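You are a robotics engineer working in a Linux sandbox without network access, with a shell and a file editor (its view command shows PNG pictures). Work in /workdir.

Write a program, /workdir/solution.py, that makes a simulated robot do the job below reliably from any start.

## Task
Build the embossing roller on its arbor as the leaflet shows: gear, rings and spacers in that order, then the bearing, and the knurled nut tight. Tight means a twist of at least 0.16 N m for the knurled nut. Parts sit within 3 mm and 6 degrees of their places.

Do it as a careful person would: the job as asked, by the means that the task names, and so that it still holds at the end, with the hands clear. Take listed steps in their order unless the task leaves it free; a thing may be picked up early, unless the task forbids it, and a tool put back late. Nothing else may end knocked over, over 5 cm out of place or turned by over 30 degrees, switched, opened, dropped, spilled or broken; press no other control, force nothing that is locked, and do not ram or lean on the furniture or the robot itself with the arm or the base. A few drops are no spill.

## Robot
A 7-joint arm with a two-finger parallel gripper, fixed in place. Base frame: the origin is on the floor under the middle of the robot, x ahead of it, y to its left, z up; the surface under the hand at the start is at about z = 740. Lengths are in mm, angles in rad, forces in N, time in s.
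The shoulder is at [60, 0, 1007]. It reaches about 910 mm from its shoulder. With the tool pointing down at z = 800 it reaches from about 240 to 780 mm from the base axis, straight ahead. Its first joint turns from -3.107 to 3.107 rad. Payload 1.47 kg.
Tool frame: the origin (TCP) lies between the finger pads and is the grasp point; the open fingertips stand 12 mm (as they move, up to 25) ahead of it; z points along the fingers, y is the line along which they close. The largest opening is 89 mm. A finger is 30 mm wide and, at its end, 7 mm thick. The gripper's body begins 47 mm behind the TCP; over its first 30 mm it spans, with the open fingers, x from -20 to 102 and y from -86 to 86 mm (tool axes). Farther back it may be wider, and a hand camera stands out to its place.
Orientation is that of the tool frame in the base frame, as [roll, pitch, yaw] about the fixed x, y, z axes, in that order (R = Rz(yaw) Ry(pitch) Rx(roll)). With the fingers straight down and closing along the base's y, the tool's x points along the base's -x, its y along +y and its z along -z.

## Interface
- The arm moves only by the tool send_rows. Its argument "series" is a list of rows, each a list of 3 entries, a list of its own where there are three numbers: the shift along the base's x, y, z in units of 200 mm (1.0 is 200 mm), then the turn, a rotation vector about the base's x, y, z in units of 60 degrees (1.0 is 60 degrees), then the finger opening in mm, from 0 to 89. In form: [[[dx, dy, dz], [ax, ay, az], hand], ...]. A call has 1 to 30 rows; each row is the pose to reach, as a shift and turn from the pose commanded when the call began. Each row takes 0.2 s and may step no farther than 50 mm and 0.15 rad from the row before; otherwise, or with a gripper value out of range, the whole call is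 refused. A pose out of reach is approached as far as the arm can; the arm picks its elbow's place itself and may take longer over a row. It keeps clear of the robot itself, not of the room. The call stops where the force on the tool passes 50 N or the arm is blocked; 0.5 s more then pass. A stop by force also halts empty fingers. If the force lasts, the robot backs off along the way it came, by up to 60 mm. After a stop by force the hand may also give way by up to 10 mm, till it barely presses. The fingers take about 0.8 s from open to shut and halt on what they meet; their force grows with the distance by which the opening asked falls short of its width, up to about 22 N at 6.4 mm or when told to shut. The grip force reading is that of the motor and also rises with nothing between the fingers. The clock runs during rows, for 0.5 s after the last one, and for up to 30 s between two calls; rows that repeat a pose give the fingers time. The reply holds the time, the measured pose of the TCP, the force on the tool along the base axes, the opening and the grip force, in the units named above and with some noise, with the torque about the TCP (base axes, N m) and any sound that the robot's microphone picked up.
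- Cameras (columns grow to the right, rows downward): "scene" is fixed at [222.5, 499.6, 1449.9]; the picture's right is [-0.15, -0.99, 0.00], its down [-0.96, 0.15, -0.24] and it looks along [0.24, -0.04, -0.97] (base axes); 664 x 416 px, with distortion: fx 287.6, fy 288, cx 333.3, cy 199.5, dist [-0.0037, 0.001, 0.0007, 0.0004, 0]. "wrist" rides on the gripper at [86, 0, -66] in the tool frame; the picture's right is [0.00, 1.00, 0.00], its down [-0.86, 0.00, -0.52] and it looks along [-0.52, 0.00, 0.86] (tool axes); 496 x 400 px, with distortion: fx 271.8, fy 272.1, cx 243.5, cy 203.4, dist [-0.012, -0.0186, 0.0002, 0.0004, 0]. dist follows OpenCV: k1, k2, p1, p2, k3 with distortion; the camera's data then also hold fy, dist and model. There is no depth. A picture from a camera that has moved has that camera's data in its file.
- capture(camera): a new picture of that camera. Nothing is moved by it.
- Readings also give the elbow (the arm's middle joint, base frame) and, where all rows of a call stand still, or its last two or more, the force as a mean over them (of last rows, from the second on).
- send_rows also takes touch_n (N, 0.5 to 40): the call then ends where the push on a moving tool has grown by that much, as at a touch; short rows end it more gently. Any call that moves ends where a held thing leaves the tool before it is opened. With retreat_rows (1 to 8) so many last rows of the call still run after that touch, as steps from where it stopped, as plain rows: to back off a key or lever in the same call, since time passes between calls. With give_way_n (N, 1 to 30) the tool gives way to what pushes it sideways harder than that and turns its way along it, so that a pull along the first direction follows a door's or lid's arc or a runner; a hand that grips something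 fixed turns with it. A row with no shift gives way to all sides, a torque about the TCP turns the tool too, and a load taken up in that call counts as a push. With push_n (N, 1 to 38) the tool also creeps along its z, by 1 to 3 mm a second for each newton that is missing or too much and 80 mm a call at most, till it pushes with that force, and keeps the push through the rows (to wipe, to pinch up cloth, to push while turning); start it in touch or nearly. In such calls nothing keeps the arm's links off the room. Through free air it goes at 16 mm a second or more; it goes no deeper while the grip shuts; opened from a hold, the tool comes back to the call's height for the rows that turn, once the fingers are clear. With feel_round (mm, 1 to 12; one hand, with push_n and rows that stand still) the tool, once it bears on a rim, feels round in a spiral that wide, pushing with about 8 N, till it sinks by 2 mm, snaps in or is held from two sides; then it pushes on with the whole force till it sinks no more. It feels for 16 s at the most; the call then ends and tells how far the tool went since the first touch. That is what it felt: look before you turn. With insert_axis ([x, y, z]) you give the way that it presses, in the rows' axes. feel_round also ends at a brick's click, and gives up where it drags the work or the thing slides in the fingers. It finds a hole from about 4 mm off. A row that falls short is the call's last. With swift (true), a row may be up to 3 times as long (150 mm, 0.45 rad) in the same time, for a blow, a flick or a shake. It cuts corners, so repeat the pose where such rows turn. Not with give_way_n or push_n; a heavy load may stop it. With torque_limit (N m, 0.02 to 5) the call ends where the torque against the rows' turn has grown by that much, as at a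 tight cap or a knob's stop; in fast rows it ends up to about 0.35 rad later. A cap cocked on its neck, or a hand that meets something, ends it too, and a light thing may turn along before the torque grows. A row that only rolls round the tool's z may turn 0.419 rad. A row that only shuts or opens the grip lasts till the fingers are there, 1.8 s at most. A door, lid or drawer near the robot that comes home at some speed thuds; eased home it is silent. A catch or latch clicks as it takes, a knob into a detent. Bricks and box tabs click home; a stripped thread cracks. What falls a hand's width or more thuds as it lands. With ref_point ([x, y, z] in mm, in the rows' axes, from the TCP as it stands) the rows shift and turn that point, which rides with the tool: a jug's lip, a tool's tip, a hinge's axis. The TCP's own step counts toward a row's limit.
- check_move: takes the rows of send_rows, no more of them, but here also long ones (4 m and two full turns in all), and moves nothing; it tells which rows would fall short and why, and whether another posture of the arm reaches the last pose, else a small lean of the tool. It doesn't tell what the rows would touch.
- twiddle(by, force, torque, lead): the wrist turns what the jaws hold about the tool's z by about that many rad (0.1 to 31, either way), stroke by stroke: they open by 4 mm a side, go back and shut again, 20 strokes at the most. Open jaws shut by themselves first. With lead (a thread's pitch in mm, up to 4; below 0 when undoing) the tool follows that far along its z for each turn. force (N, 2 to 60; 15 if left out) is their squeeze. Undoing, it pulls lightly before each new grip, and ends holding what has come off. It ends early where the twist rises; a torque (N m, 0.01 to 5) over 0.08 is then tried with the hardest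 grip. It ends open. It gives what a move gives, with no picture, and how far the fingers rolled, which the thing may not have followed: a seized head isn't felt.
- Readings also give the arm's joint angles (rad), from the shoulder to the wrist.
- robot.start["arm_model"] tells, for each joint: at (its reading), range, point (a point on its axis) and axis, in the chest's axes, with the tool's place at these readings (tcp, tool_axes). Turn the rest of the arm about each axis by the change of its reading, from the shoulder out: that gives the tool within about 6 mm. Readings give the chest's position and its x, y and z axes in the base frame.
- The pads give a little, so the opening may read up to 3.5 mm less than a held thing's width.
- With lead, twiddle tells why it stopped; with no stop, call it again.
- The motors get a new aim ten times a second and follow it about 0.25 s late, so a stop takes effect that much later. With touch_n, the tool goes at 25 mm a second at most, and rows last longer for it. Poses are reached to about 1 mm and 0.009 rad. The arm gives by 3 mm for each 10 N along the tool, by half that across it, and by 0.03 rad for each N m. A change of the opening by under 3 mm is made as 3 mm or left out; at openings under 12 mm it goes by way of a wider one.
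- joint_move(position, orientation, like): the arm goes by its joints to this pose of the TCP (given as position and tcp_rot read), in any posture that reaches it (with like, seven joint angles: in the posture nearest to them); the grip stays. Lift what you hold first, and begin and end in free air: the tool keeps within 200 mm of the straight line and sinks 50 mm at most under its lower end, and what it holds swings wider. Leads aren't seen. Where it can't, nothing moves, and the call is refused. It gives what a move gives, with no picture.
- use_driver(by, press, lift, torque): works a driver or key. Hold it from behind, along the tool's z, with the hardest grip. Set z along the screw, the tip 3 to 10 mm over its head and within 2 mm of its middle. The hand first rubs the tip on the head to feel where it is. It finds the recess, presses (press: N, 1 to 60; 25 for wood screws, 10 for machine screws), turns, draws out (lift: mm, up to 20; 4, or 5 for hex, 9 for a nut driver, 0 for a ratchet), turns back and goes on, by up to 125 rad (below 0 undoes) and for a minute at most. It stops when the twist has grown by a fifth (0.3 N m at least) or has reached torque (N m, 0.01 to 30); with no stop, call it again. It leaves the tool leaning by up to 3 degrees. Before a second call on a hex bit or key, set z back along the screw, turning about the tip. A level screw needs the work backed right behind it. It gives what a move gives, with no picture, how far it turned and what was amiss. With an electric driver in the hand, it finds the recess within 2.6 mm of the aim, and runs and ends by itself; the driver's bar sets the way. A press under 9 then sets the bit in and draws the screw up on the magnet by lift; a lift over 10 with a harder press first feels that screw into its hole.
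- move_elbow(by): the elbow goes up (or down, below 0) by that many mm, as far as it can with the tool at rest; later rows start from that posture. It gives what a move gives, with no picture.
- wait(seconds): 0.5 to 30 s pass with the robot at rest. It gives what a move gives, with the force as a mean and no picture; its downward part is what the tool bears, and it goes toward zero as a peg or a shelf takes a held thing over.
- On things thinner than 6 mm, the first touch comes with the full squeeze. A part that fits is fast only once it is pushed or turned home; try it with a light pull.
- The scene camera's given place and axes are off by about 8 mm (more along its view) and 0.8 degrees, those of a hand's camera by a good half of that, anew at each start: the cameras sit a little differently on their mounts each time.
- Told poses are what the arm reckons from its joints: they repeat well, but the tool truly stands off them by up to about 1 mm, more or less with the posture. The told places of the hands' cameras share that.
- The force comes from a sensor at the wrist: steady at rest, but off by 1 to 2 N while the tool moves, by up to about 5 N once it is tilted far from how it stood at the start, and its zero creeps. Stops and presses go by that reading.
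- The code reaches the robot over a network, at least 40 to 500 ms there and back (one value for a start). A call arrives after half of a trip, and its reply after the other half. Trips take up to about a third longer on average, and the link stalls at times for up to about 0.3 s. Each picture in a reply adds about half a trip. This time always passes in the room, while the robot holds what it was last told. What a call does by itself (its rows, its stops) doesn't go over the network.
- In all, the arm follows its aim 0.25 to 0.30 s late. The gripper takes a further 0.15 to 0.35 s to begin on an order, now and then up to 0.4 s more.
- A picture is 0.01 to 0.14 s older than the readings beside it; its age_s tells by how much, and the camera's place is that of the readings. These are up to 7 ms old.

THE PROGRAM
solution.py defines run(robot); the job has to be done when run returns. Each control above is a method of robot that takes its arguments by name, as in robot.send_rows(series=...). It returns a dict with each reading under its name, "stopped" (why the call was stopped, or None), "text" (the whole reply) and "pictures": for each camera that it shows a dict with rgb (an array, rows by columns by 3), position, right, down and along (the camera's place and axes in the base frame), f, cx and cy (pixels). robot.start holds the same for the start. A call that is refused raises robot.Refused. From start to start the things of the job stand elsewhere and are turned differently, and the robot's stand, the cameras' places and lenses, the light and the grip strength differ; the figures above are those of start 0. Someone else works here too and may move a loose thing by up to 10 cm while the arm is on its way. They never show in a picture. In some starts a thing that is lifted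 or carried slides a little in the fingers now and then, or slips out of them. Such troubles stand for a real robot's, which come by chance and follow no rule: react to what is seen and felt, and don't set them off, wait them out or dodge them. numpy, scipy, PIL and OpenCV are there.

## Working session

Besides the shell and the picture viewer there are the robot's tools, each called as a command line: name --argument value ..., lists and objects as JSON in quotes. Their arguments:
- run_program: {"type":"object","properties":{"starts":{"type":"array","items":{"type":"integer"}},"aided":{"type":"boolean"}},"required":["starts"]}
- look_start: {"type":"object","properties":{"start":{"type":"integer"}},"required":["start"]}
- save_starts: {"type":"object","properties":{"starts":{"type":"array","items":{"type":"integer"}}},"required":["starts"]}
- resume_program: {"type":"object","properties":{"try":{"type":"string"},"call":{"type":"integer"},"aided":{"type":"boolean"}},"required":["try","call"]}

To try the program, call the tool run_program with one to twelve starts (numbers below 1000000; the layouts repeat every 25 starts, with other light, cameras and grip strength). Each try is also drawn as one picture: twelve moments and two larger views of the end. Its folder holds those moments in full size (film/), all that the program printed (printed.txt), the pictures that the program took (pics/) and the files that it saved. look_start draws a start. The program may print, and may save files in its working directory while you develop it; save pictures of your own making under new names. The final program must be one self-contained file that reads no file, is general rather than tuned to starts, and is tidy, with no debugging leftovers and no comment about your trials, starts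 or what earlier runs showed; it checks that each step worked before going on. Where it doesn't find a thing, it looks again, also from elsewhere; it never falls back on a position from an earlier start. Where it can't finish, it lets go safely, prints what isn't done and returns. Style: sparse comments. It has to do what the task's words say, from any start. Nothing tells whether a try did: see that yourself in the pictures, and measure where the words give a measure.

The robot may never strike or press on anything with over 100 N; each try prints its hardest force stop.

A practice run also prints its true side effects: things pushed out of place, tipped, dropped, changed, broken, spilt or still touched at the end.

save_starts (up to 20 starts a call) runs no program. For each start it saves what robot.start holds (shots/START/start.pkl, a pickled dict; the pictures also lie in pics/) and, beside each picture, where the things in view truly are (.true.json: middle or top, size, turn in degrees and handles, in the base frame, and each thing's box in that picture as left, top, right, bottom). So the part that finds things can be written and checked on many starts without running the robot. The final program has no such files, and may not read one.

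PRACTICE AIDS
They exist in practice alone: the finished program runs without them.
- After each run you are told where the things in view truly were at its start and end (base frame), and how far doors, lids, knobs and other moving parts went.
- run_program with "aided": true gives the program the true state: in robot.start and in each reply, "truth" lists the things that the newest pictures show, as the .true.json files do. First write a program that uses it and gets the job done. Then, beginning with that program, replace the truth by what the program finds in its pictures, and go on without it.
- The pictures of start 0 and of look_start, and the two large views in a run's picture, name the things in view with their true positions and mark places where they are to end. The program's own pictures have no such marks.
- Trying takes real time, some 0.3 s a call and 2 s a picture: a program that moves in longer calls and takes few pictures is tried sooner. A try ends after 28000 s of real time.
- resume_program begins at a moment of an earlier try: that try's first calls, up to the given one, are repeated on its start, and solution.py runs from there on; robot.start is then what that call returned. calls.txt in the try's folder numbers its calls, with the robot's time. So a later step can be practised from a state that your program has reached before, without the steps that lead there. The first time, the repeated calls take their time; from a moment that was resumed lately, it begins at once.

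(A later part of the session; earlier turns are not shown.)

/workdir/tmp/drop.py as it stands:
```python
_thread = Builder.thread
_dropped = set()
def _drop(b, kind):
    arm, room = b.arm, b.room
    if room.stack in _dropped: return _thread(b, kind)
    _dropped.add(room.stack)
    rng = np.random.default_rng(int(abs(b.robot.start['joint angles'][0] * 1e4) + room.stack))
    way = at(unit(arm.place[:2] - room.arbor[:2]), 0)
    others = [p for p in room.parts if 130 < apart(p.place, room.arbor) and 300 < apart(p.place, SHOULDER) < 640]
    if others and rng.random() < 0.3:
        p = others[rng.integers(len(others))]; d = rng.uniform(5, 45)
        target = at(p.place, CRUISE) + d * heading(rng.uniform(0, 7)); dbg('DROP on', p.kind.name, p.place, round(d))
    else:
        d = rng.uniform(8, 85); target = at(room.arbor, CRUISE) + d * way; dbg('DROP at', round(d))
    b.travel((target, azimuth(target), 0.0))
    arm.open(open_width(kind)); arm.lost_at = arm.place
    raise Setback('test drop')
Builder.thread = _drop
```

View /workdir/tmp/a.png

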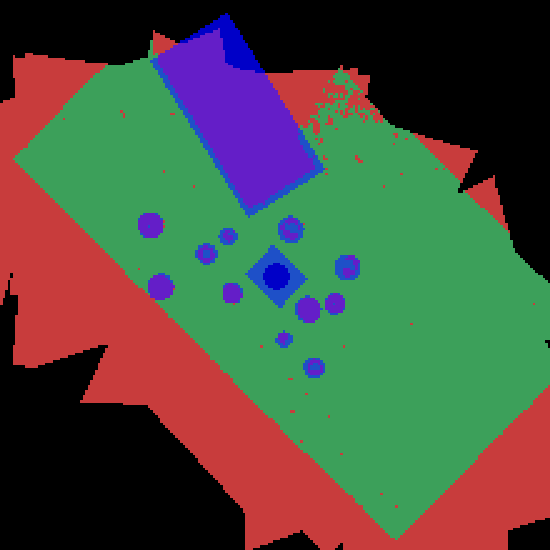

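```bash
cd /workdir && ls && wc -l src/p*.py tmp/dev.py tmp/drop.py && cat src/p1_head.py src/p2_view.py
```

```text
pics
runs
shots
solution.py
src
start0
tmp
   71 src/p1_head.py
  126 src/p2_view.py
   88 src/p3_fit.py
  144 src/p4_parts.py
   26 src/p5_hand.py
  129 src/p6_arm.py
  166 src/p7_room.py
  384 src/p8_job.py
   65 tmp/dev.py
   18 tmp/drop.py
 1217 total
"""Builds the embossing roller: finds the parts, threads them on the arbor and tightens the nut."""
from collections import namedtuple

import cv2
import numpy as np
from scipy import ndimage
from scipy.optimize import least_squares
from scipy.spatial.transform import Rotation

# Lengths in mm, angles in rad. "face" is the radius of the flat top, "bore" the half width of its hole.
Kind = namedtuple("Kind", "name radius height face bore hexagonal")
GEAR = Kind("drive gear", 29.0, 12.0, 24.9, 10.3, True)
BRASS = Kind("brass dot ring", 28.0, 14.0, 26.25, 10.45, True)
STEEL = Kind("steel quilting ring", 28.0, 14.0, 26.25, 10.45, True)
BLUE = Kind("blued wave ring", 28.0, 14.0, 26.7, 10.35, True)
BLACK = Kind("black spacer", 22.0, 9.0, 21.35, 10.35, True)
RED = Kind("red spacer", 22.0, 9.0, 21.5, 10.35, True)
BEARING = Kind("ball bearing", 16.0, 10.0, 12.8, 9.25, False)
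NUT = Kind("knurled nut", 18.0, 14.0, 17.0, 6.0, False)
LEAFLET_ORDER = (GEAR, BRASS, BLACK, STEEL, RED, BLUE, RED, STEEL, BLACK, BRASS, BEARING, NUT)
LOOKALIKES = ({GEAR, STEEL, BRASS}, {BLACK, BEARING, NUT})
# "sharpness" is the scale, in pixels per mm, of the view that told the kind.
Part = namedtuple("Part", "kind place sharpness")

# The arbor, in heights over the bench. Two flats of its hexagon face along the plate's length.
BENCH = 740.0
PLATE = np.array([55.0, 45.0])
PLATE_TOP, SEAT, HEX_TOP, TIP = BENCH + 10, BENCH + 40, BENCH + 157, BENCH + 186
# The leaflet stands like a tent: its ridge and its rear foot lie so far behind its front foot.
LEAFLET_HALF_WIDTH, LEAFLET_RIDGE, LEAFLET_DEPTH = 210.0, (135.0, 265.0), 193.0
MAP_STEP = 6.0
THREAD_START, PITCH, NUT_TORQUE = TIP - 8, 1.5, 0.25

SHOULDER = np.array([60.0, 0.0, 1007.0])
UPPER_ARM, FOREARM, WRIST_SWING, CAMERA_SLANT = 297.7, 351.2, 2.7, 0.543
# Heights of the TCP: with the palm just over the arbor, with the fingers over it, and with them over the leaflet.
PALM_CLEAR, CRUISE, LOOKOUT = TIP - 42, TIP + 40, BENCH + 320
TIP_GAP, SHIFT_LIFT, WIDE_OPEN = 2.0, 32.0, 89.0
TILTS = (0.2, -0.2, 0.35, -0.35, 0.5, -0.5, 0.65, 0.8, 0.95)
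# Places to look down on, along and across the bench: from the arbor, and from where a part fell.
SURVEY = [(-300, 0), (0, 0), (300, 0)] + [(along, across) for along in (-160, 160, 480, -480) for across in (-170, 170)]
ROUND_ABOUT = [(0, 0), (-130, -100), (130, -100), (130, 100), (-130, 100)]

GREY = np.array([-0.2, -0.16, 0.0])
UP = np.array([0.0, 0.0, 1.0])


def wrap(angle, period=2 * np.pi):
    return (angle + period / 2) % period - period / 2


def heading(angle):
    return np.stack([np.cos(angle), np.sin(angle), np.zeros_like(angle, float)], -1)


def at(xy, z):
    return np.array([xy[0], xy[1], z], float)


def apart(a, b):
    return float(np.hypot(a[0] - b[0], a[1] - b[1]))


def unit(vector):
    return vector / (np.linalg.norm(vector) + 1e-9)


def turn(vector):
    return Rotation.from_rotvec(vector).as_matrix()


class View:
    """A picture with its camera. Colours are (log G/R, log G/B, log G), counted from the bench's green."""

    def __init__(self, picture, mount=None):
        self.lens = [picture[key] for key in ("f", "fy", "cx", "cy", "dist")]
        self.told = (np.array(picture["position"], float),
                     np.array([picture[key] for key in ("right", "down", "along")], float).T)
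        self.remount(np.zeros(6) if mount is None else mount)
        self.smooth = cv2.GaussianBlur(picture["rgb"].astype(np.float32), (0, 0), 0.7)
        log = np.log(self.smooth + 8)
        colour = np.dstack([log[..., 1] - log[..., 0], log[..., 1] - log[..., 2], log[..., 1]])
        green = (colour[..., 0] > 0.1) & (colour[..., 1] > 0.03) & (colour[..., 0] + colour[..., 1] > 0.22)
        self.open = np.zeros(log.shape[:2], np.uint8)
        self.open[2:-2, 2:-2] = 1
        self.colour = colour - (np.median(colour[green], 0) if green.sum() > 500 else np.float32([0.2, 0.14, 4.7]))

    def remount(self, mount):
        """Corrects the camera's told place by a shift and a turn in its own axes."""
        place, axes = self.told
        self.place, self.axes = place + axes @ mount[:3], axes @ turn(mount[3:])

    def project(self, points):
        fx, fy, cx, cy, (k1, k2, p1, p2, k3) = self.lens
        q = (points - self.place) @ self.axes
        depth = np.maximum(q[..., 2], 1e-3)
        x, y = q[..., 0] / depth, q[..., 1] / depth
        r2 = x * x + y * y
        gain = 1 + r2 * (k1 + r2 * (k2 + r2 * k3))
        u = fx * (x * gain + 2 * p1 * x * y + p2 * (r2 + 2 * x * x)) + cx
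        v = fy * (y * gain + p1 * (r2 + 2 * y * y) + 2 * p2 * x * y) + cy
        return np.where((r2 < 2.6)[..., None], np.stack([u, v], -1), -1e3)

    def scale(self, point):
        """Pixels per mm at a point."""
        return self.lens[0] / max((point - self.place) @ self.axes[:, 2], 20)

    def blank(self, image, points):
        pixels = self.project(points)
        pixels = pixels[pixels[:, 0] > -1e3].round().astype(np.int32)
        if len(pixels) > 2:
            cv2.fillConvexPoly(image, cv2.convexHull(pixels), (0, 0, 0))

    def hide(self, points):
        """Leaves out what lies behind the convex body with these points."""
        self.blank(self.open, points)

    def shows(self, pixels):
        return sample(self.open, pixels) > 0

    def colours(self, points):
        """The colours at points of the room, and whether the picture covers them."""
        pixels = self.project(points)
        return sample(self.colour, pixels), self.shows(pixels)


def sample(image, pixels):
    grid = pixels.reshape(-1, pixels.shape[-2], 2).astype(np.float32)
    values = cv2.remap(image, grid, None, cv2.INTER_LINEAR, borderMode=cv2.BORDER_REPLICATE)
    return values.reshape(pixels.shape[:-1] + image.shape[2:])


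def unlike_bench(colour):
    """0 on the green bench, 1 on anything else."""
    return np.clip((np.hypot(colour[..., 0], colour[..., 1] * 1.2) - 0.08) / 0.08, 0, 1)


def level_grid(centre, reach, step, z):
    x, y = np.meshgrid(np.arange(-reach, reach + step / 2, step), np.arange(-reach, reach + step / 2, step))
    return np.dstack([x + centre[0], y + centre[1], np.full(x.shape, z, float)])


def box_mean(image, size):
    return cv2.blur(image.astype(np.float32), (size, size), borderType=cv2.BORDER_CONSTANT)


def spot_plate(view):
    """The likeliest place of the arbor's plate, a grey patch amid green, and its score."""
    grid = level_grid((200, 0), 900, 4.0, PLATE_TOP - 3)
    colour, seen = view.colours(grid)
    grey = seen & (np.abs(colour[..., 0] + 0.22) < 0.13) & (np.abs(colour[..., 1] + 0.15) < 0.13)
    grey &= np.abs(colour[..., 2]) < 0.65
    green = seen & (unlike_bench(colour) < 0.5)
    around = (box_mean(green, 61) * 61 ** 2 - box_mean(green, 27) * 27 ** 2) / (61 ** 2 - 27 ** 2)
    score = box_mean(grey, 19) ** 2 * around
    best = np.unravel_index(score.argmax(), score.shape)
    return grid[best][:2], float(score[best])


def match_shape(image, grid, kernel_at, angles):
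    """The x, y and turn at which a kernel, given as a function of its own coordinates, fits best, and the score."""
    best = (None, -np.inf)
    for angle in angles:
        kernel = kernel_at(turn(angle * UP)).astype(np.float32)
        _, score, _, (column, row) = cv2.minMaxLoc(cv2.matchTemplate(image.astype(np.float32), kernel, cv2.TM_CCORR))
        if score > best[1]:
            best = (np.array([*grid[row + len(kernel) // 2, column + len(kernel) // 2, :2], angle]), score)
    return best


def share(region):
    return region / region.sum()


def match_plate(view, near):
    def kernel_at(axes):
        out = (np.abs(patch @ axes[:, :2]) - PLATE).max(-1)
        return share((out < 0) & (out > -12)) - share((out > 0) & (out < 12))

    patch, grid = level_grid((0, 0), 90, 2.0, 0), level_grid(near, 130, 2.0, PLATE_TOP - 2)
    colour, seen = view.colours(grid)
    return match_shape(unlike_bench(colour) * seen, grid, kernel_at, np.radians(np.arange(0, 180, 2)))


def match_leaflet(bare, grid):
    """The middle of the leaflet's foot and its turn: a patch never seen bare, with bare bench before and beside it."""
    def kernel_at(axes):
        along, depth = np.abs(patch @ axes[:, 0]) - LEAFLET_HALF_WIDTH, patch @ axes[:, 1]
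        under = (along < 0) & (depth > 0) & (depth < LEAFLET_RIDGE[0])
        before = (along < 0) & (depth < 0) & (depth > -30)
        beside = (along > 0) & (along < 30) & (depth > -30) & (depth < 60)
        return share(before) + share(beside) - share(under) - share(under & ((along > -30) | (depth < 30)))

    patch = level_grid((0, 0), 45 * MAP_STEP, MAP_STEP, 0)
    return match_shape(bare, grid, kernel_at, np.radians(np.arange(0, 360, 2)))
```

```bash
cd /workdir && cat src/p7_room.py
```

```text
# Poses are (place, yaw, tilt): where the part is gripped, where it is looked at closely, and above it all.
Grasp = namedtuple("Grasp", "grip near hover room")


def grip_pose(kind, place, yaw, tilt, floor=BENCH):
    """The pose in which the shut pads end just over the floor and, if they lean, still cover most of the rim."""
    slack = min(15.0, 2 / (np.tan(abs(tilt)) + 1e-6))
    pad_end = np.array([-np.sign(tilt) * (15 - slack), 0, fingertips(2 * kind.radius)])
    return at(place, floor + TIP_GAP + slack * np.sin(abs(tilt))) - tool_axes(yaw, tilt) @ pad_end, yaw, tilt


def open_width(kind):
    return 2 * kind.radius + 13


class Room:
    """What is known of the bench: the arbor with its stack, the leaflet, the loose parts and the bare places."""

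    def __init__(self, arbor):
        self.arbor, self.stack = arbor, SEAT
        self.leaflet = None
        self.parts = []
        self.tried = []
        self.grid = level_grid(arbor, 900, MAP_STEP, BENCH)
        self.bare = np.zeros(self.grid.shape[:2], bool)

    def places(self, origin, offsets):
        return [at(origin, 0) + turn(self.arbor[2] * UP) @ at(offset, 0) for offset in offsets]

    def coverage(self, view):
        """The cells of the map that a view shows, and those that it shows to be bare."""
        colour, seen = view.colours(self.grid)
        seen &= np.linalg.norm(self.grid - view.place, axis=-1) < 900
        return seen, seen & (unlike_bench(colour) < 0.3)

    def take_in(self, view):
        for radius, top in ((13, TIP), (31, min(self.stack, HEX_TOP))):
            view.hide(np.vstack([ring(radius, z)[0] for z in np.linspace(BENCH, top, 4)]) + at(self.arbor, 0))
        # The plate counts as bench, so that a part that touches it still stands out.
        view.blank(view.colour, box((*-PLATE, BENCH), (*PLATE, PLATE_TOP)) @ turn(self.arbor[2] * UP).T + at(self.arbor, 0))
        self.bare |= self.coverage(view)[1]

        def gone(part):
            colour, seen = view.colours(ring(0.7 * part.kind.radius, 0)[0] + at(part.place, BENCH + part.kind.height))
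            return (seen & (unlike_bench(colour) < 0.3)).mean() > 0.55 and view.scale(at(part.place, BENCH)) > 0.5

        self.parts = [part for part in self.parts if not gone(part)]
        for part in find_parts(view):
            known = self.part_at(part.place, 28)
            if not known or part.sharpness > 0.85 * known.sharpness or apart(part.place, known.place) > 14:
                self.forget(known)
                self.parts.append(part)

    def strays(self, views, kind):
        """Patches that cover the bench in all these views, though no known thing lies there."""
        seen, bare = np.any([self.coverage(view) for view in views], 0)
        free = self.gap(self.grid.reshape(-1, 3) + UP).reshape(seen.shape) > 4
        labels, count = ndimage.label(ndimage.binary_opening(seen & ~bare & free, np.ones((2, 2))))
        patches = [labels == label for label in range(1, count + 1)]
        return [Part(kind, self.grid[patch].mean(0)[:2], 0) for patch in patches
                if 200 < patch.sum() * MAP_STEP ** 2 < 6000
                and (bare | ~free)[ndimage.binary_dilation(patch, iterations=3) & ~patch].mean() > 0.8]

    def part_at(self, place, reach):
        near = [part for part in self.parts if apart(part.place, place) < reach]
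        return min(near, key=lambda part: apart(part.place, place), default=None)

    def forget(self, part):
        self.parts = [other for other in self.parts if other is not part]

    def floor(self, part):
        """The height of what a part lies on."""
        return BENCH + max([other.kind.height + 1 for other in self.parts
                            if other is not part and apart(other.place, part.place) < other.kind.radius], default=0)

    def tries(self, part):
        return sum(apart(pose[0], part.place) < 20 for pose in self.tried)

    def gap(self, points, ignored=None):
        """About how far each point is from the nearest thing on the bench."""
        height = points[:, 2]
        columns = [(self.arbor, 11, TIP), (self.arbor, 30, self.stack)]
        columns += [(part.place, part.kind.radius, BENCH + part.kind.height) for part in self.parts if part is not ignored]
        gaps = [np.maximum(np.hypot(*(points[:, :2] - place[:2]).T) - radius, height - top)
                for place, radius, top in columns]
        over_plate = np.abs((points - at(self.arbor, 0)) @ turn(self.arbor[2] * UP)[:, :2]) - PLATE
        gaps.append(np.maximum(over_plate.max(1), height - PLATE_TOP - 6))
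        if self.leaflet is not None:
            along, depth, up = ((points - at(self.leaflet, BENCH)) @ turn(self.leaflet[2] * UP)).T
            (run, rise), rear = LEAFLET_RIDGE, LEAFLET_DEPTH - LEAFLET_RIDGE[0]
            gaps.append(np.max([np.abs(along) - LEAFLET_HALF_WIDTH, (up * run - depth * rise) / np.hypot(run, rise),
                                (up * rear + (depth - LEAFLET_DEPTH) * rise) / np.hypot(rear, rise), up - rise], 0) - 8)
        return np.min(gaps, 0)

    def clearance(self, poses, opening, ignored=None):
        """The least room that hand and forearm have in these poses; far below zero if one is out of reach."""
        postures = [plain_posture(*pose) for pose in poses]
        if not all(postures):
            return -np.inf
        hand = np.vstack([hand_points(opening) @ tool_axes(yaw, tilt).T + place for place, yaw, tilt in poses])
        forearm = np.array([posture.wrist - back * posture.forearm + side * posture.hinge for posture in postures
                            for back in range(0, 201, 40) for side in (-45, 0, 45)])
        from_column = np.hypot(*(hand - SHOULDER)[:, :2].T).min() - 95
        return min(self.gap(hand, ignored).min(), self.gap(forearm, ignored).min() - 50, from_column)

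    def grasp(self, part, yaw, tilt):
        grip = grip_pose(part.kind, part.place, yaw, tilt, self.floor(part))
        near = (grip[0] + 38 * UP, yaw, tilt)
        above = at(grip[0], CRUISE) - heading(yaw) * np.tan(tilt / 2) * (CRUISE - near[0][2])
        for pull in (0, 25, 50, 75, 100):
            hover = (above - pull * heading(azimuth(above)), yaw, tilt)
            if plain_posture(hover[0] + 20 * heading(azimuth(above)), yaw, tilt):
                break
        poses = [grip, near] + straight_path(near, hover, 60)
        return Grasp(grip, near, hover, self.clearance(poses, open_width(part.kind), part))

    def best_grasp(self, part, tilts):
        """The grasp with the best mix of room round the hand and an easy pose, unlike those tried there before."""
        far = apart(part.place, SHOULDER) > 700
        options = sorted((2 * abs(swing) + 6 * abs(tilt) + 8 * abs(tilt * np.sin(swing)), swing, tilt)
                         for tilt in tilts for swing in np.arange(-26, 27) / 10
                         if not tilt or (abs(swing) < 0.75 and tilt > 0) or (tilt < 0.4 and not far))
        best, best_worth = None, -np.inf
        for cost, swing, tilt in options:
            if 20 - cost < best_worth:
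                break
            grasp = self.grasp(part, azimuth(part.place) + swing, tilt)
            cost += 4 * sum(apart(place, grasp.grip[0]) < 15 and abs(wrap(yaw - grasp.grip[1])) + abs(lean - tilt) < 0.25
                            for place, yaw, lean in self.tried)
            worth = min(grasp.room, 20, 3 * grasp.room - 16) - cost
            if worth > best_worth and grasp.room > 2:
                best, best_worth = grasp, worth
        return best

    def plan(self, part):
        """An upright grasp if there is room for one, else a leaning one, or None."""
        upright = self.best_grasp(part, [0])
        if upright and upright.room > 6:
            return upright
        return max(filter(None, [upright, self.best_grasp(part, TILTS)]), key=lambda grasp: grasp.room, default=None)

    def choice(self, parts, near):
        """The nearest of these parts that can be gripped, with its grasp, or None."""
        plans = ((part, self.plan(part)) for part in sorted(parts, key=lambda part: apart(part.place, near)))
        return next((plan for plan in plans if plan[1]), None)

    def landing(self, part, pose):
        """Where to set down a part that was taken up in this pose, so that upright fingers can take it again."""
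        bare = ndimage.binary_closing(self.bare, iterations=1)
        spots = self.grid[ndimage.distance_transform_edt(bare) * MAP_STEP > part.kind.radius + 25][::5]
        spots = spots[(np.abs(np.hypot(*(spots - SHOULDER)[:, :2].T) - 490) < 180)
                      & (np.hypot(*(spots[:, :2] - self.arbor[:2]).T) > 135)
                      & (self.gap(spots) > part.kind.radius + 25)]
        best, best_room = None, 2.0
        for spot in sorted(spots, key=lambda spot: apart(spot, part.place))[:200]:
            moved = Part(part.kind, spot[:2], 0)
            end = self.grasp(moved, pose[1] + azimuth(spot) - azimuth(part.place), pose[2])
            way = straight_path(*((place + SHIFT_LIFT * UP, yaw, tilt) for place, yaw, tilt in (pose, end.grip)), 20)
            room = min(end.room, self.clearance(way, open_width(part.kind), part))
            if room > best_room and self.grasp(moved, azimuth(spot), 0).room > 12:
                best, best_room = end, room
            if best_room > 10:
                break
        return best
```

```bash
cd /workdir && cat src/p8_job.py
```

```text
class Builder:
    def __init__(self, robot):
        self.robot, self.arm = robot, Arm(robot)
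        self.mount, self.room = None, None
        self.origin = None
        self.hold, self.hold_turn = None, 0.0

    def look(self):
        view = View(self.robot.capture(camera="wrist")["pictures"]["wrist"], self.mount)
        for body in finger_bodies(self.arm.width):
            view.hide(body @ self.arm.axes.T + self.arm.place)
        return view

    def rise(self, z=CRUISE):
        """Lifts the hand to at least that height, and draws it in where the arm would be overstretched."""
        arm = self.arm
        if arm.place[2] < CRUISE - 3:
            arm.shift(min(40.0, CRUISE - arm.place[2]) * UP, 20)
        if arm.place[2] < z - 3:
            distance = apart(arm.place, SHOULDER)
            while distance > 450 and not plain_posture(on_bearing(arm.place, distance + 20, z), azimuth(arm.place), arm.tilt):
                distance -= 10
            arm.move(on_bearing(arm.place, distance, z), arm.yaw, arm.tilt)

    def look_down_on(self, target):
        self.rise(LOOKOUT)
        self.arm.swing_to(on_bearing(target, np.clip(apart(target, SHOULDER) - 40, 340, 600), LOOKOUT),
                          azimuth(target), CAMERA_SLANT)
        return self.look()

    def travel(self, pose):
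        """Goes to a pose at cruising height. The tool turns only while it is upright."""
        arm = self.arm
        self.rise()
        if not arm.held_width and (arm.twisted() or arm.place[2] > LOOKOUT - 10):
            self.rise(LOOKOUT)
            gate = on_bearing(pose[0], np.clip(apart(pose[0], SHOULDER), 320, 560), LOOKOUT)
            arm.swing_to(gate, azimuth(gate), 0.0)
        stops = [arm.pose]
        if abs(arm.tilt) > 0.05:
            stops.append((on_bearing(arm.place, min(apart(arm.place, SHOULDER), 600), arm.place[2]), arm.yaw, 0.0))
        if pose[2]:
            stops.append((on_bearing(pose[0], min(apart(pose[0], SHOULDER), 600), pose[0][2]), pose[1], 0.0))
        stops.append(pose)
        path = [step for start, end in zip(stops, stops[1:]) for step in straight_path(start, end)]
        if min(self.room.gap(hand_points(arm.width) @ tool_axes(*step[1:]).T + step[0]).min() for step in path) < 5:
            stops[1:-1] = [(on_bearing(place, min(apart(place, SHOULDER), 600), LOOKOUT), yaw, 0.0)
                           for place, yaw, _ in (arm.pose, pose)]
            path = [step for start, end in zip(stops, stops[1:]) for step in straight_path(start, end)]
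        if not arm.follow(path) and np.linalg.norm(arm.place - pose[0]) > 10:
            raise Setback("the arm was held up on its way")

    def find_arbor(self):
        """Finds the arbor, then measures it and the wrist camera's mounting from all round its top."""
        guess = max((spot_plate(View(picture)) for picture in self.robot.start["pictures"].values()),
                    key=lambda spotted: spotted[1])[0]
        for attempt, swing in enumerate((0, 0.25, -0.25, 0.7, -0.7, 1.3, -1.3)):
            view = self.look_down_on(SHOULDER + turn(swing * UP) @ (at(guess, 0) - SHOULDER))
            arbor, score = match_plate(view, spot_plate(view)[0])
            if score < 0.55 or not plain_posture(at(arbor, CRUISE + 20), azimuth(arbor), 0):
                continue
            self.arm.swing_to(on_bearing(arbor, min(apart(arbor, SHOULDER), 580), LOOKOUT), azimuth(arbor), 0.0)
            views = []
            for aside, height in ((-2.2, 59), (-1.1, 19), (0, 59), (1.1, 19), (2.2, 19)):
                self.arm.move(at(arbor, TIP + height), azimuth(arbor) + aside + 0.06 * attempt)
                views.append(self.look())
            self.arm.move(at(arbor, CRUISE + 20), azimuth(arbor))
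            arbor, mount, quality = fit_arbor(views, arbor)
            if quality > 0.45:
                self.mount, self.room = mount, Room(arbor)
                for view in views:
                    self.room.take_in(view)
                return
        raise Setback("the arbor was not found")

    def scan(self, places, enough):
        """Looks down on one place after another until enough() holds, and gives the views."""
        views = []
        for place in places:
            if enough():
                break
            if self.arm.width < 80:
                self.rise()
                self.arm.open(WIDE_OPEN)
            views.append(self.look_down_on(place))
            self.room.take_in(views[-1])
        return views

    def survey(self):
        """Maps the parts and the leaflet."""
        room = self.room
        places = room.places(room.arbor, SURVEY)
        self.scan(places[:3], lambda: False)
        self.scan(places[3:], lambda: len(room.parts) >= len(LEAFLET_ORDER))
        leaflet, score = match_leaflet(room.bare, room.grid)
        room.leaflet = leaflet if score > 1.2 else None

    def recover(self, kind, near):
        """Looks for a part that fell, and moves it clear if all that shows of it is a patch on the bench."""
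        room, known = self.room, list(self.room.parts)

        def found():
            return [part for part in room.parts
                    if all(part.kind is not old.kind or apart(part.place, old.place) > 15 for old in known)
                    and part.kind is kind]

        views = self.scan(room.places(near, ROUND_ABOUT), found)
        if not found():
            self.clear_stray(kind, views, near)

    def clear_stray(self, kind, views, near):
        room = self.room
        for stray in sorted(room.strays(views, kind), key=lambda stray: apart(stray.place, near))[:4]:
            view = self.scan([stray.place], lambda: False)[0]
            choice = room.choice([other for other in room.strays(views + [view], kind)
                                  if apart(other.place, stray.place) < 25], stray.place)
            if choice:
                centre, _, score = fit_face(view, kind, at(choice[0].place, BENCH + kind.height + 7), 14)
                refined = score > 0.35 and room.choice([Part(kind, centre[:2], 0)], near)
                self.move_clear(*(refined or choice))
                return

    def move_clear(self, part, grasp):
        """Takes by feel a part that leans, stands on edge or lies on another, and lays it in the open."""
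        arm, room, kind = self.arm, self.room, part.kind
        room.forget(part)
        room.tried.append(grasp.grip)
        landing = room.landing(part, grasp.grip)
        if not landing:
            raise Setback("there is no room to move it to")
        arm.opening = opening = open_width(kind) + np.clip(2 * grasp.room - 8, 0, 16)
        self.travel(grasp.hover)
        arm.move(*grasp.near, step=10, touch_n=6)
        for floor in (BENCH + 14, BENCH + 8, BENCH):
            arm.move(*grip_pose(kind, part.place, *grasp.grip[1:], floor), step=5, touch_n=5)
            arm.grip()
            if arm.width > 2 * kind.radius - 4:
                self.origin, self.hold = (part, grasp), (at(part.place, floor + kind.height) - arm.place) @ arm.axes
                arm.shift(SHIFT_LIFT * UP, 12)
                self.set_down(kind, landing)
                return
            on_edge = abs(arm.width - kind.height) < 3
            arm.open(kind.height + 12 if on_edge else opening)
            if on_edge:
                arm.shift(max(kind.radius - 12, 4) * UP, 10)
                aside = arm.axes[:, 1] * np.sign(arm.axes[:, 1] @ (landing.grip[0] - arm.place))
                arm.shift(35 * aside, 5, touch_n=6)
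                break
        self.rise()

    def choose(self, kind, near):
        """A part of that kind, or else one that looks like it and has only been seen from afar, with its grasp."""
        room = self.room

        def matching():
            return room.choice([part for part in room.parts if part.kind is kind], near)

        views = self.scan(room.places(room.arbor, SURVEY), matching)
        choice = matching() or room.choice([part for part in room.parts if part.sharpness < 1.1 and not room.tries(part)
                                            and any({kind, part.kind} <= group for group in LOOKALIKES)], near)
        if choice:
            return choice
        self.clear_stray(kind, views, near)
        raise Setback("it was not found lying free within reach")

    def approach(self, part, grasp):
        """Comes down over a part, and gives the close view of it, or None if it is not where it was."""
        arm, room = self.arm, self.room
        room.tried.append(grasp.grip)
        arm.opening = open_width(part.kind)
        self.travel(grasp.hover)
        room.take_in(self.look())
        again = room.part_at(part.place, 12)
        if not again or room.grasp(again, *grasp.grip[1:]).room < min(grasp.room - 4, 8):
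            return None
        grasp = room.grasp(again, *grasp.grip[1:])
        if not arm.move(*grasp.near, **({"step": 30} if grasp.room > 9 else {"step": 10, "touch_n": 6})):
            raise Setback("the arm met something on its way down")
        view = self.look()
        room.forget(again)
        room.take_in(view)
        return view if room.part_at(again.place, 8) else None

    def close_on(self, kind, centre, pose):
        """Goes down round a part whose top has its middle at centre, and grips it."""
        arm = self.arm
        if arm.move(pose[0] + (kind.height + 4) * UP, *pose[1:], step=10, touch_n=5):
            arm.move(*pose, step=5, touch_n=5)
        if arm.place[2] > pose[0][2] + 3:
            raise Setback("a finger came down on something")
        arm.grip()
        if abs(arm.width - 2 * kind.radius + 0.5) > 2.5:
            arm.open(open_width(kind))
            raise Setback("the fingers did not close on it")
        self.hold = (centre - arm.place) @ arm.axes * [1, 0, 1]

    def fetch(self, kind, near):
        """Takes a part from the bench with upright fingers; one that they can't get at is first moved."""
        arm, room = self.arm, self.room
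        for _ in range(8):
            part, grasp = self.choose(kind, near)
            if room.tries(part) > 1:
                self.move_clear(part, grasp)
                continue
            view = self.approach(part, grasp)
            part = view and room.part_at(part.place, 20)
            if not part or part.kind is not kind:
                if arm.place[2] < CRUISE - 10:
                    arm.move(*grasp.hover)
                    room.take_in(self.look())
                continue
            centre, bore, _ = fit_face(view, kind, at(part.place, BENCH + kind.height), 3)
            grasp = room.grasp(part, *grasp.grip[1:])
            landing = grasp.grip[2] and room.landing(part, grasp.grip)
            if grasp.grip[2] and not landing:
                raise Setback("there is no room to move it to")
            self.close_on(kind, centre, grasp.grip)
            self.origin, self.hold_turn = (part, grasp), bore - arm.yaw
            room.forget(part)
            arm.shift(SHIFT_LIFT * UP, 12)
            if not landing:
                arm.move(*grasp.hover)
                return
            self.set_down(kind, landing)
        raise Setback("it could not be picked up")

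    def set_down(self, kind, landing):
        """Lowers the held part onto the bench and lets go."""
        arm = self.arm
        place, yaw, tilt = landing.grip
        arm.move(place + SHIFT_LIFT * UP, yaw, tilt, step=25)
        arm.move(place - 4 * UP, yaw, tilt, step=5, touch_n=4)
        self.room.parts.append(Part(kind, (arm.place + arm.axes @ self.hold)[:2], 0.5))
        arm.open(open_width(kind) + 6)
        arm.move(*landing.near, step=20)
        arm.move(*landing.hover)

    def underside(self, kind):
        return (self.arm.place + self.arm.axes @ self.hold)[2] - kind.height

    def pose_on_arbor(self, kind, underside):
        """The pose that holds the part on the arbor's axis, its bore turned to fit."""
        arbor = self.room.arbor
        yaw = azimuth(arbor)
        if kind.hexagonal:
            yaw += wrap(arbor[2] - self.hold_turn - yaw, np.pi / 3)
            if abs(wrap(yaw - self.arm.yaw)) < 1.3 and apart(self.arm.place, arbor) < 15:
                yaw = self.arm.yaw + wrap(yaw - self.arm.yaw, np.pi / 3)
        return at(arbor, underside + kind.height) - tool_axes(yaw) @ self.hold, yaw, 0.0

    def measure_hold(self, kind):
        """Measures how the part sits in the fingers now."""
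        arm, view = self.arm, self.look()
        expected = arm.place + arm.axes @ self.hold
        loose, _, score = fit_face(view, kind, expected, 8, free_height=True)
        centre, bore, _ = fit_face(view, kind, expected, 8)
        if score < 0.4 or abs(loose[2] - expected[2]) > 2.5 or apart(centre, expected) > 4:
            raise Setback("it has slid in the fingers")
        self.hold, self.hold_turn = (centre - arm.place) @ arm.axes, bore - arm.yaw

    def thread(self, kind):
        """Puts the held part on the arbor, as far down as the hand can follow it."""
        arm = self.arm
        goal = THREAD_START if kind is NUT else max(self.room.stack, self.underside(kind) - arm.place[2] + PALM_CLEAR)
        self.travel(self.pose_on_arbor(kind, TIP + 16))
        self.measure_hold(kind)
        arm.move(*self.pose_on_arbor(kind, TIP + 5), step=4)
        if kind.hexagonal and not arm.move(*self.pose_on_arbor(kind, HEX_TOP + 4), step=5, touch_n=5):
            raise Setback("it caught on the arbor's tip")
        arm.move(*self.pose_on_arbor(kind, goal - 1), step=4, touch_n=6)
        for remedy in (self.wriggle, self.feel_round, self.wriggle, None):
            if self.underside(kind) < goal + 2.5:
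                return
            if not remedy:
                raise Setback("it would not go on")
            remedy()
            if self.underside(kind) > goal + 0.5 and arm.reply["force"][2] < 5:
                arm.shift((goal - 0.5 - self.underside(kind)) * UP, 4, touch_n=7)

    def wriggle(self):
        turns = np.outer(0.09 * np.sin(np.arange(-1, 9).clip(0) * np.pi / 4), UP)
        self.arm.send(np.zeros_like(turns), turns, push_n=7, give_way_n=2)

    def feel_round(self):
        self.arm.stay(2, push_n=8, feel_round=4)

    def tighten(self):
        """Runs the nut down its thread; True once it has stood the full twist twice in a row."""
        arm, stops = self.arm, 0
        arm.held_width = None
        for _ in range(8):
            arm.read(self.robot.twiddle(by=31 if stops == 0 else 1, force=15, torque=NUT_TORQUE, lead=PITCH))
            stops = stops + 1 if "torque" in (arm.reply["stopped"] or "") else 0
            if stops == 2:
                break
        arm.open(open_width(NUT) + 6)
        return stops == 2

    def on_its_seat(self, kind):
        """Looks at the stack, from up to three sides."""
        arm, arbor = self.arm, self.room.arbor
        first = arm.yaw if apart(arm.place, arbor) < 15 else azimuth(arbor)
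        for yaw in (first, azimuth(arbor) + 1.1, azimuth(arbor) - 1.1):
            self.travel((at(arbor, CRUISE), yaw, 0.0))
            if seen_seated(self.look(), kind, arbor, self.room.stack):
                return True
        return False

    def pinch_on_arbor(self, kind):
        """Feels for a part that has caught on the arbor's shoulder or thread, and keeps hold of it."""
        arm, arbor = self.arm, self.room.arbor
        floor = max(self.room.stack + 2, THREAD_START - 4 if kind is NUT else HEX_TOP - 6)
        arm.opening = min(open_width(kind) + 10, WIDE_OPEN)
        self.travel((at(arbor, CRUISE), azimuth(arbor), 0.0))
        arm.move(*grip_pose(kind, arbor, arm.yaw, 0.0, floor), step=5, touch_n=5)
        arm.grip()
        self.hold = np.array([0, 0, fingertips(2 * kind.radius) - kind.height - 3])
        if arm.width > 2 * kind.radius - 5:
            return True
        arm.open(open_width(kind))
        self.rise()
        return False

    def settle(self, kind):
        """Lets go of a part on the arbor, or tightens the nut; True if it is then on its seat."""
        if kind is NUT:
            return any((self.arm.held_width or self.pinch_on_arbor(kind)) and self.tighten() and self.on_its_seat(kind)
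                       for _ in range(2))
        threaded = bool(self.arm.held_width)
        self.arm.open(open_width(kind))
        if self.on_its_seat(kind):
            return True
        if self.pinch_on_arbor(kind):
            raise Setback("it stayed on the arbor's shoulder")
        return threaded

    def put_back(self, kind):
        """Gets the hand empty and up; what it holds goes back onto the bench."""
        arm = self.arm
        try:
            if arm.held_width:
                part, grasp = self.origin
                landing = self.room.landing(part, grasp.grip) or grasp
                self.travel(landing.hover)
                self.set_down(kind, landing)
        except (Setback, self.robot.Refused) as setback:
            print(f"{kind.name}: {setback}")
        arm.open(max(open_width(kind), arm.opening))
        self.rise()

    def fit(self, kind):
        """Gets the next part onto its seat. One that has fallen is sought on the arbor or the bench."""
        arm, arbor = self.arm, self.room.arbor
        near = arbor
        for _ in range(12):
            lost_at, arm.lost_at = arm.lost_at, None
            try:
                if lost_at is None:
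                    self.fetch(kind, near)
                    self.thread(kind)
                if (lost_at is None or apart(lost_at, arbor) < 45) and self.settle(kind):
                    self.room.stack += kind.height
                    return
                near = arbor if lost_at is None else lost_at
                self.recover(kind, near)
            except (Setback, self.robot.Refused) as setback:
                print(f"{kind.name}: {setback}")
                self.put_back(kind)
        raise Setback("a part did not get onto its seat")


def run(robot):
    builder = Builder(robot)
    left = list(LEAFLET_ORDER)
    try:
        builder.find_arbor()
        builder.survey()
        while left:
            builder.fit(left[0])
            left.pop(0)
        print("The roller is built and its nut is tight.")
    except (Setback, robot.Refused) as setback:
        print(f"Stopped, as {setback}. Not fitted: {', '.join(kind.name for kind in left)}.")
    builder.rise(LOOKOUT)
```

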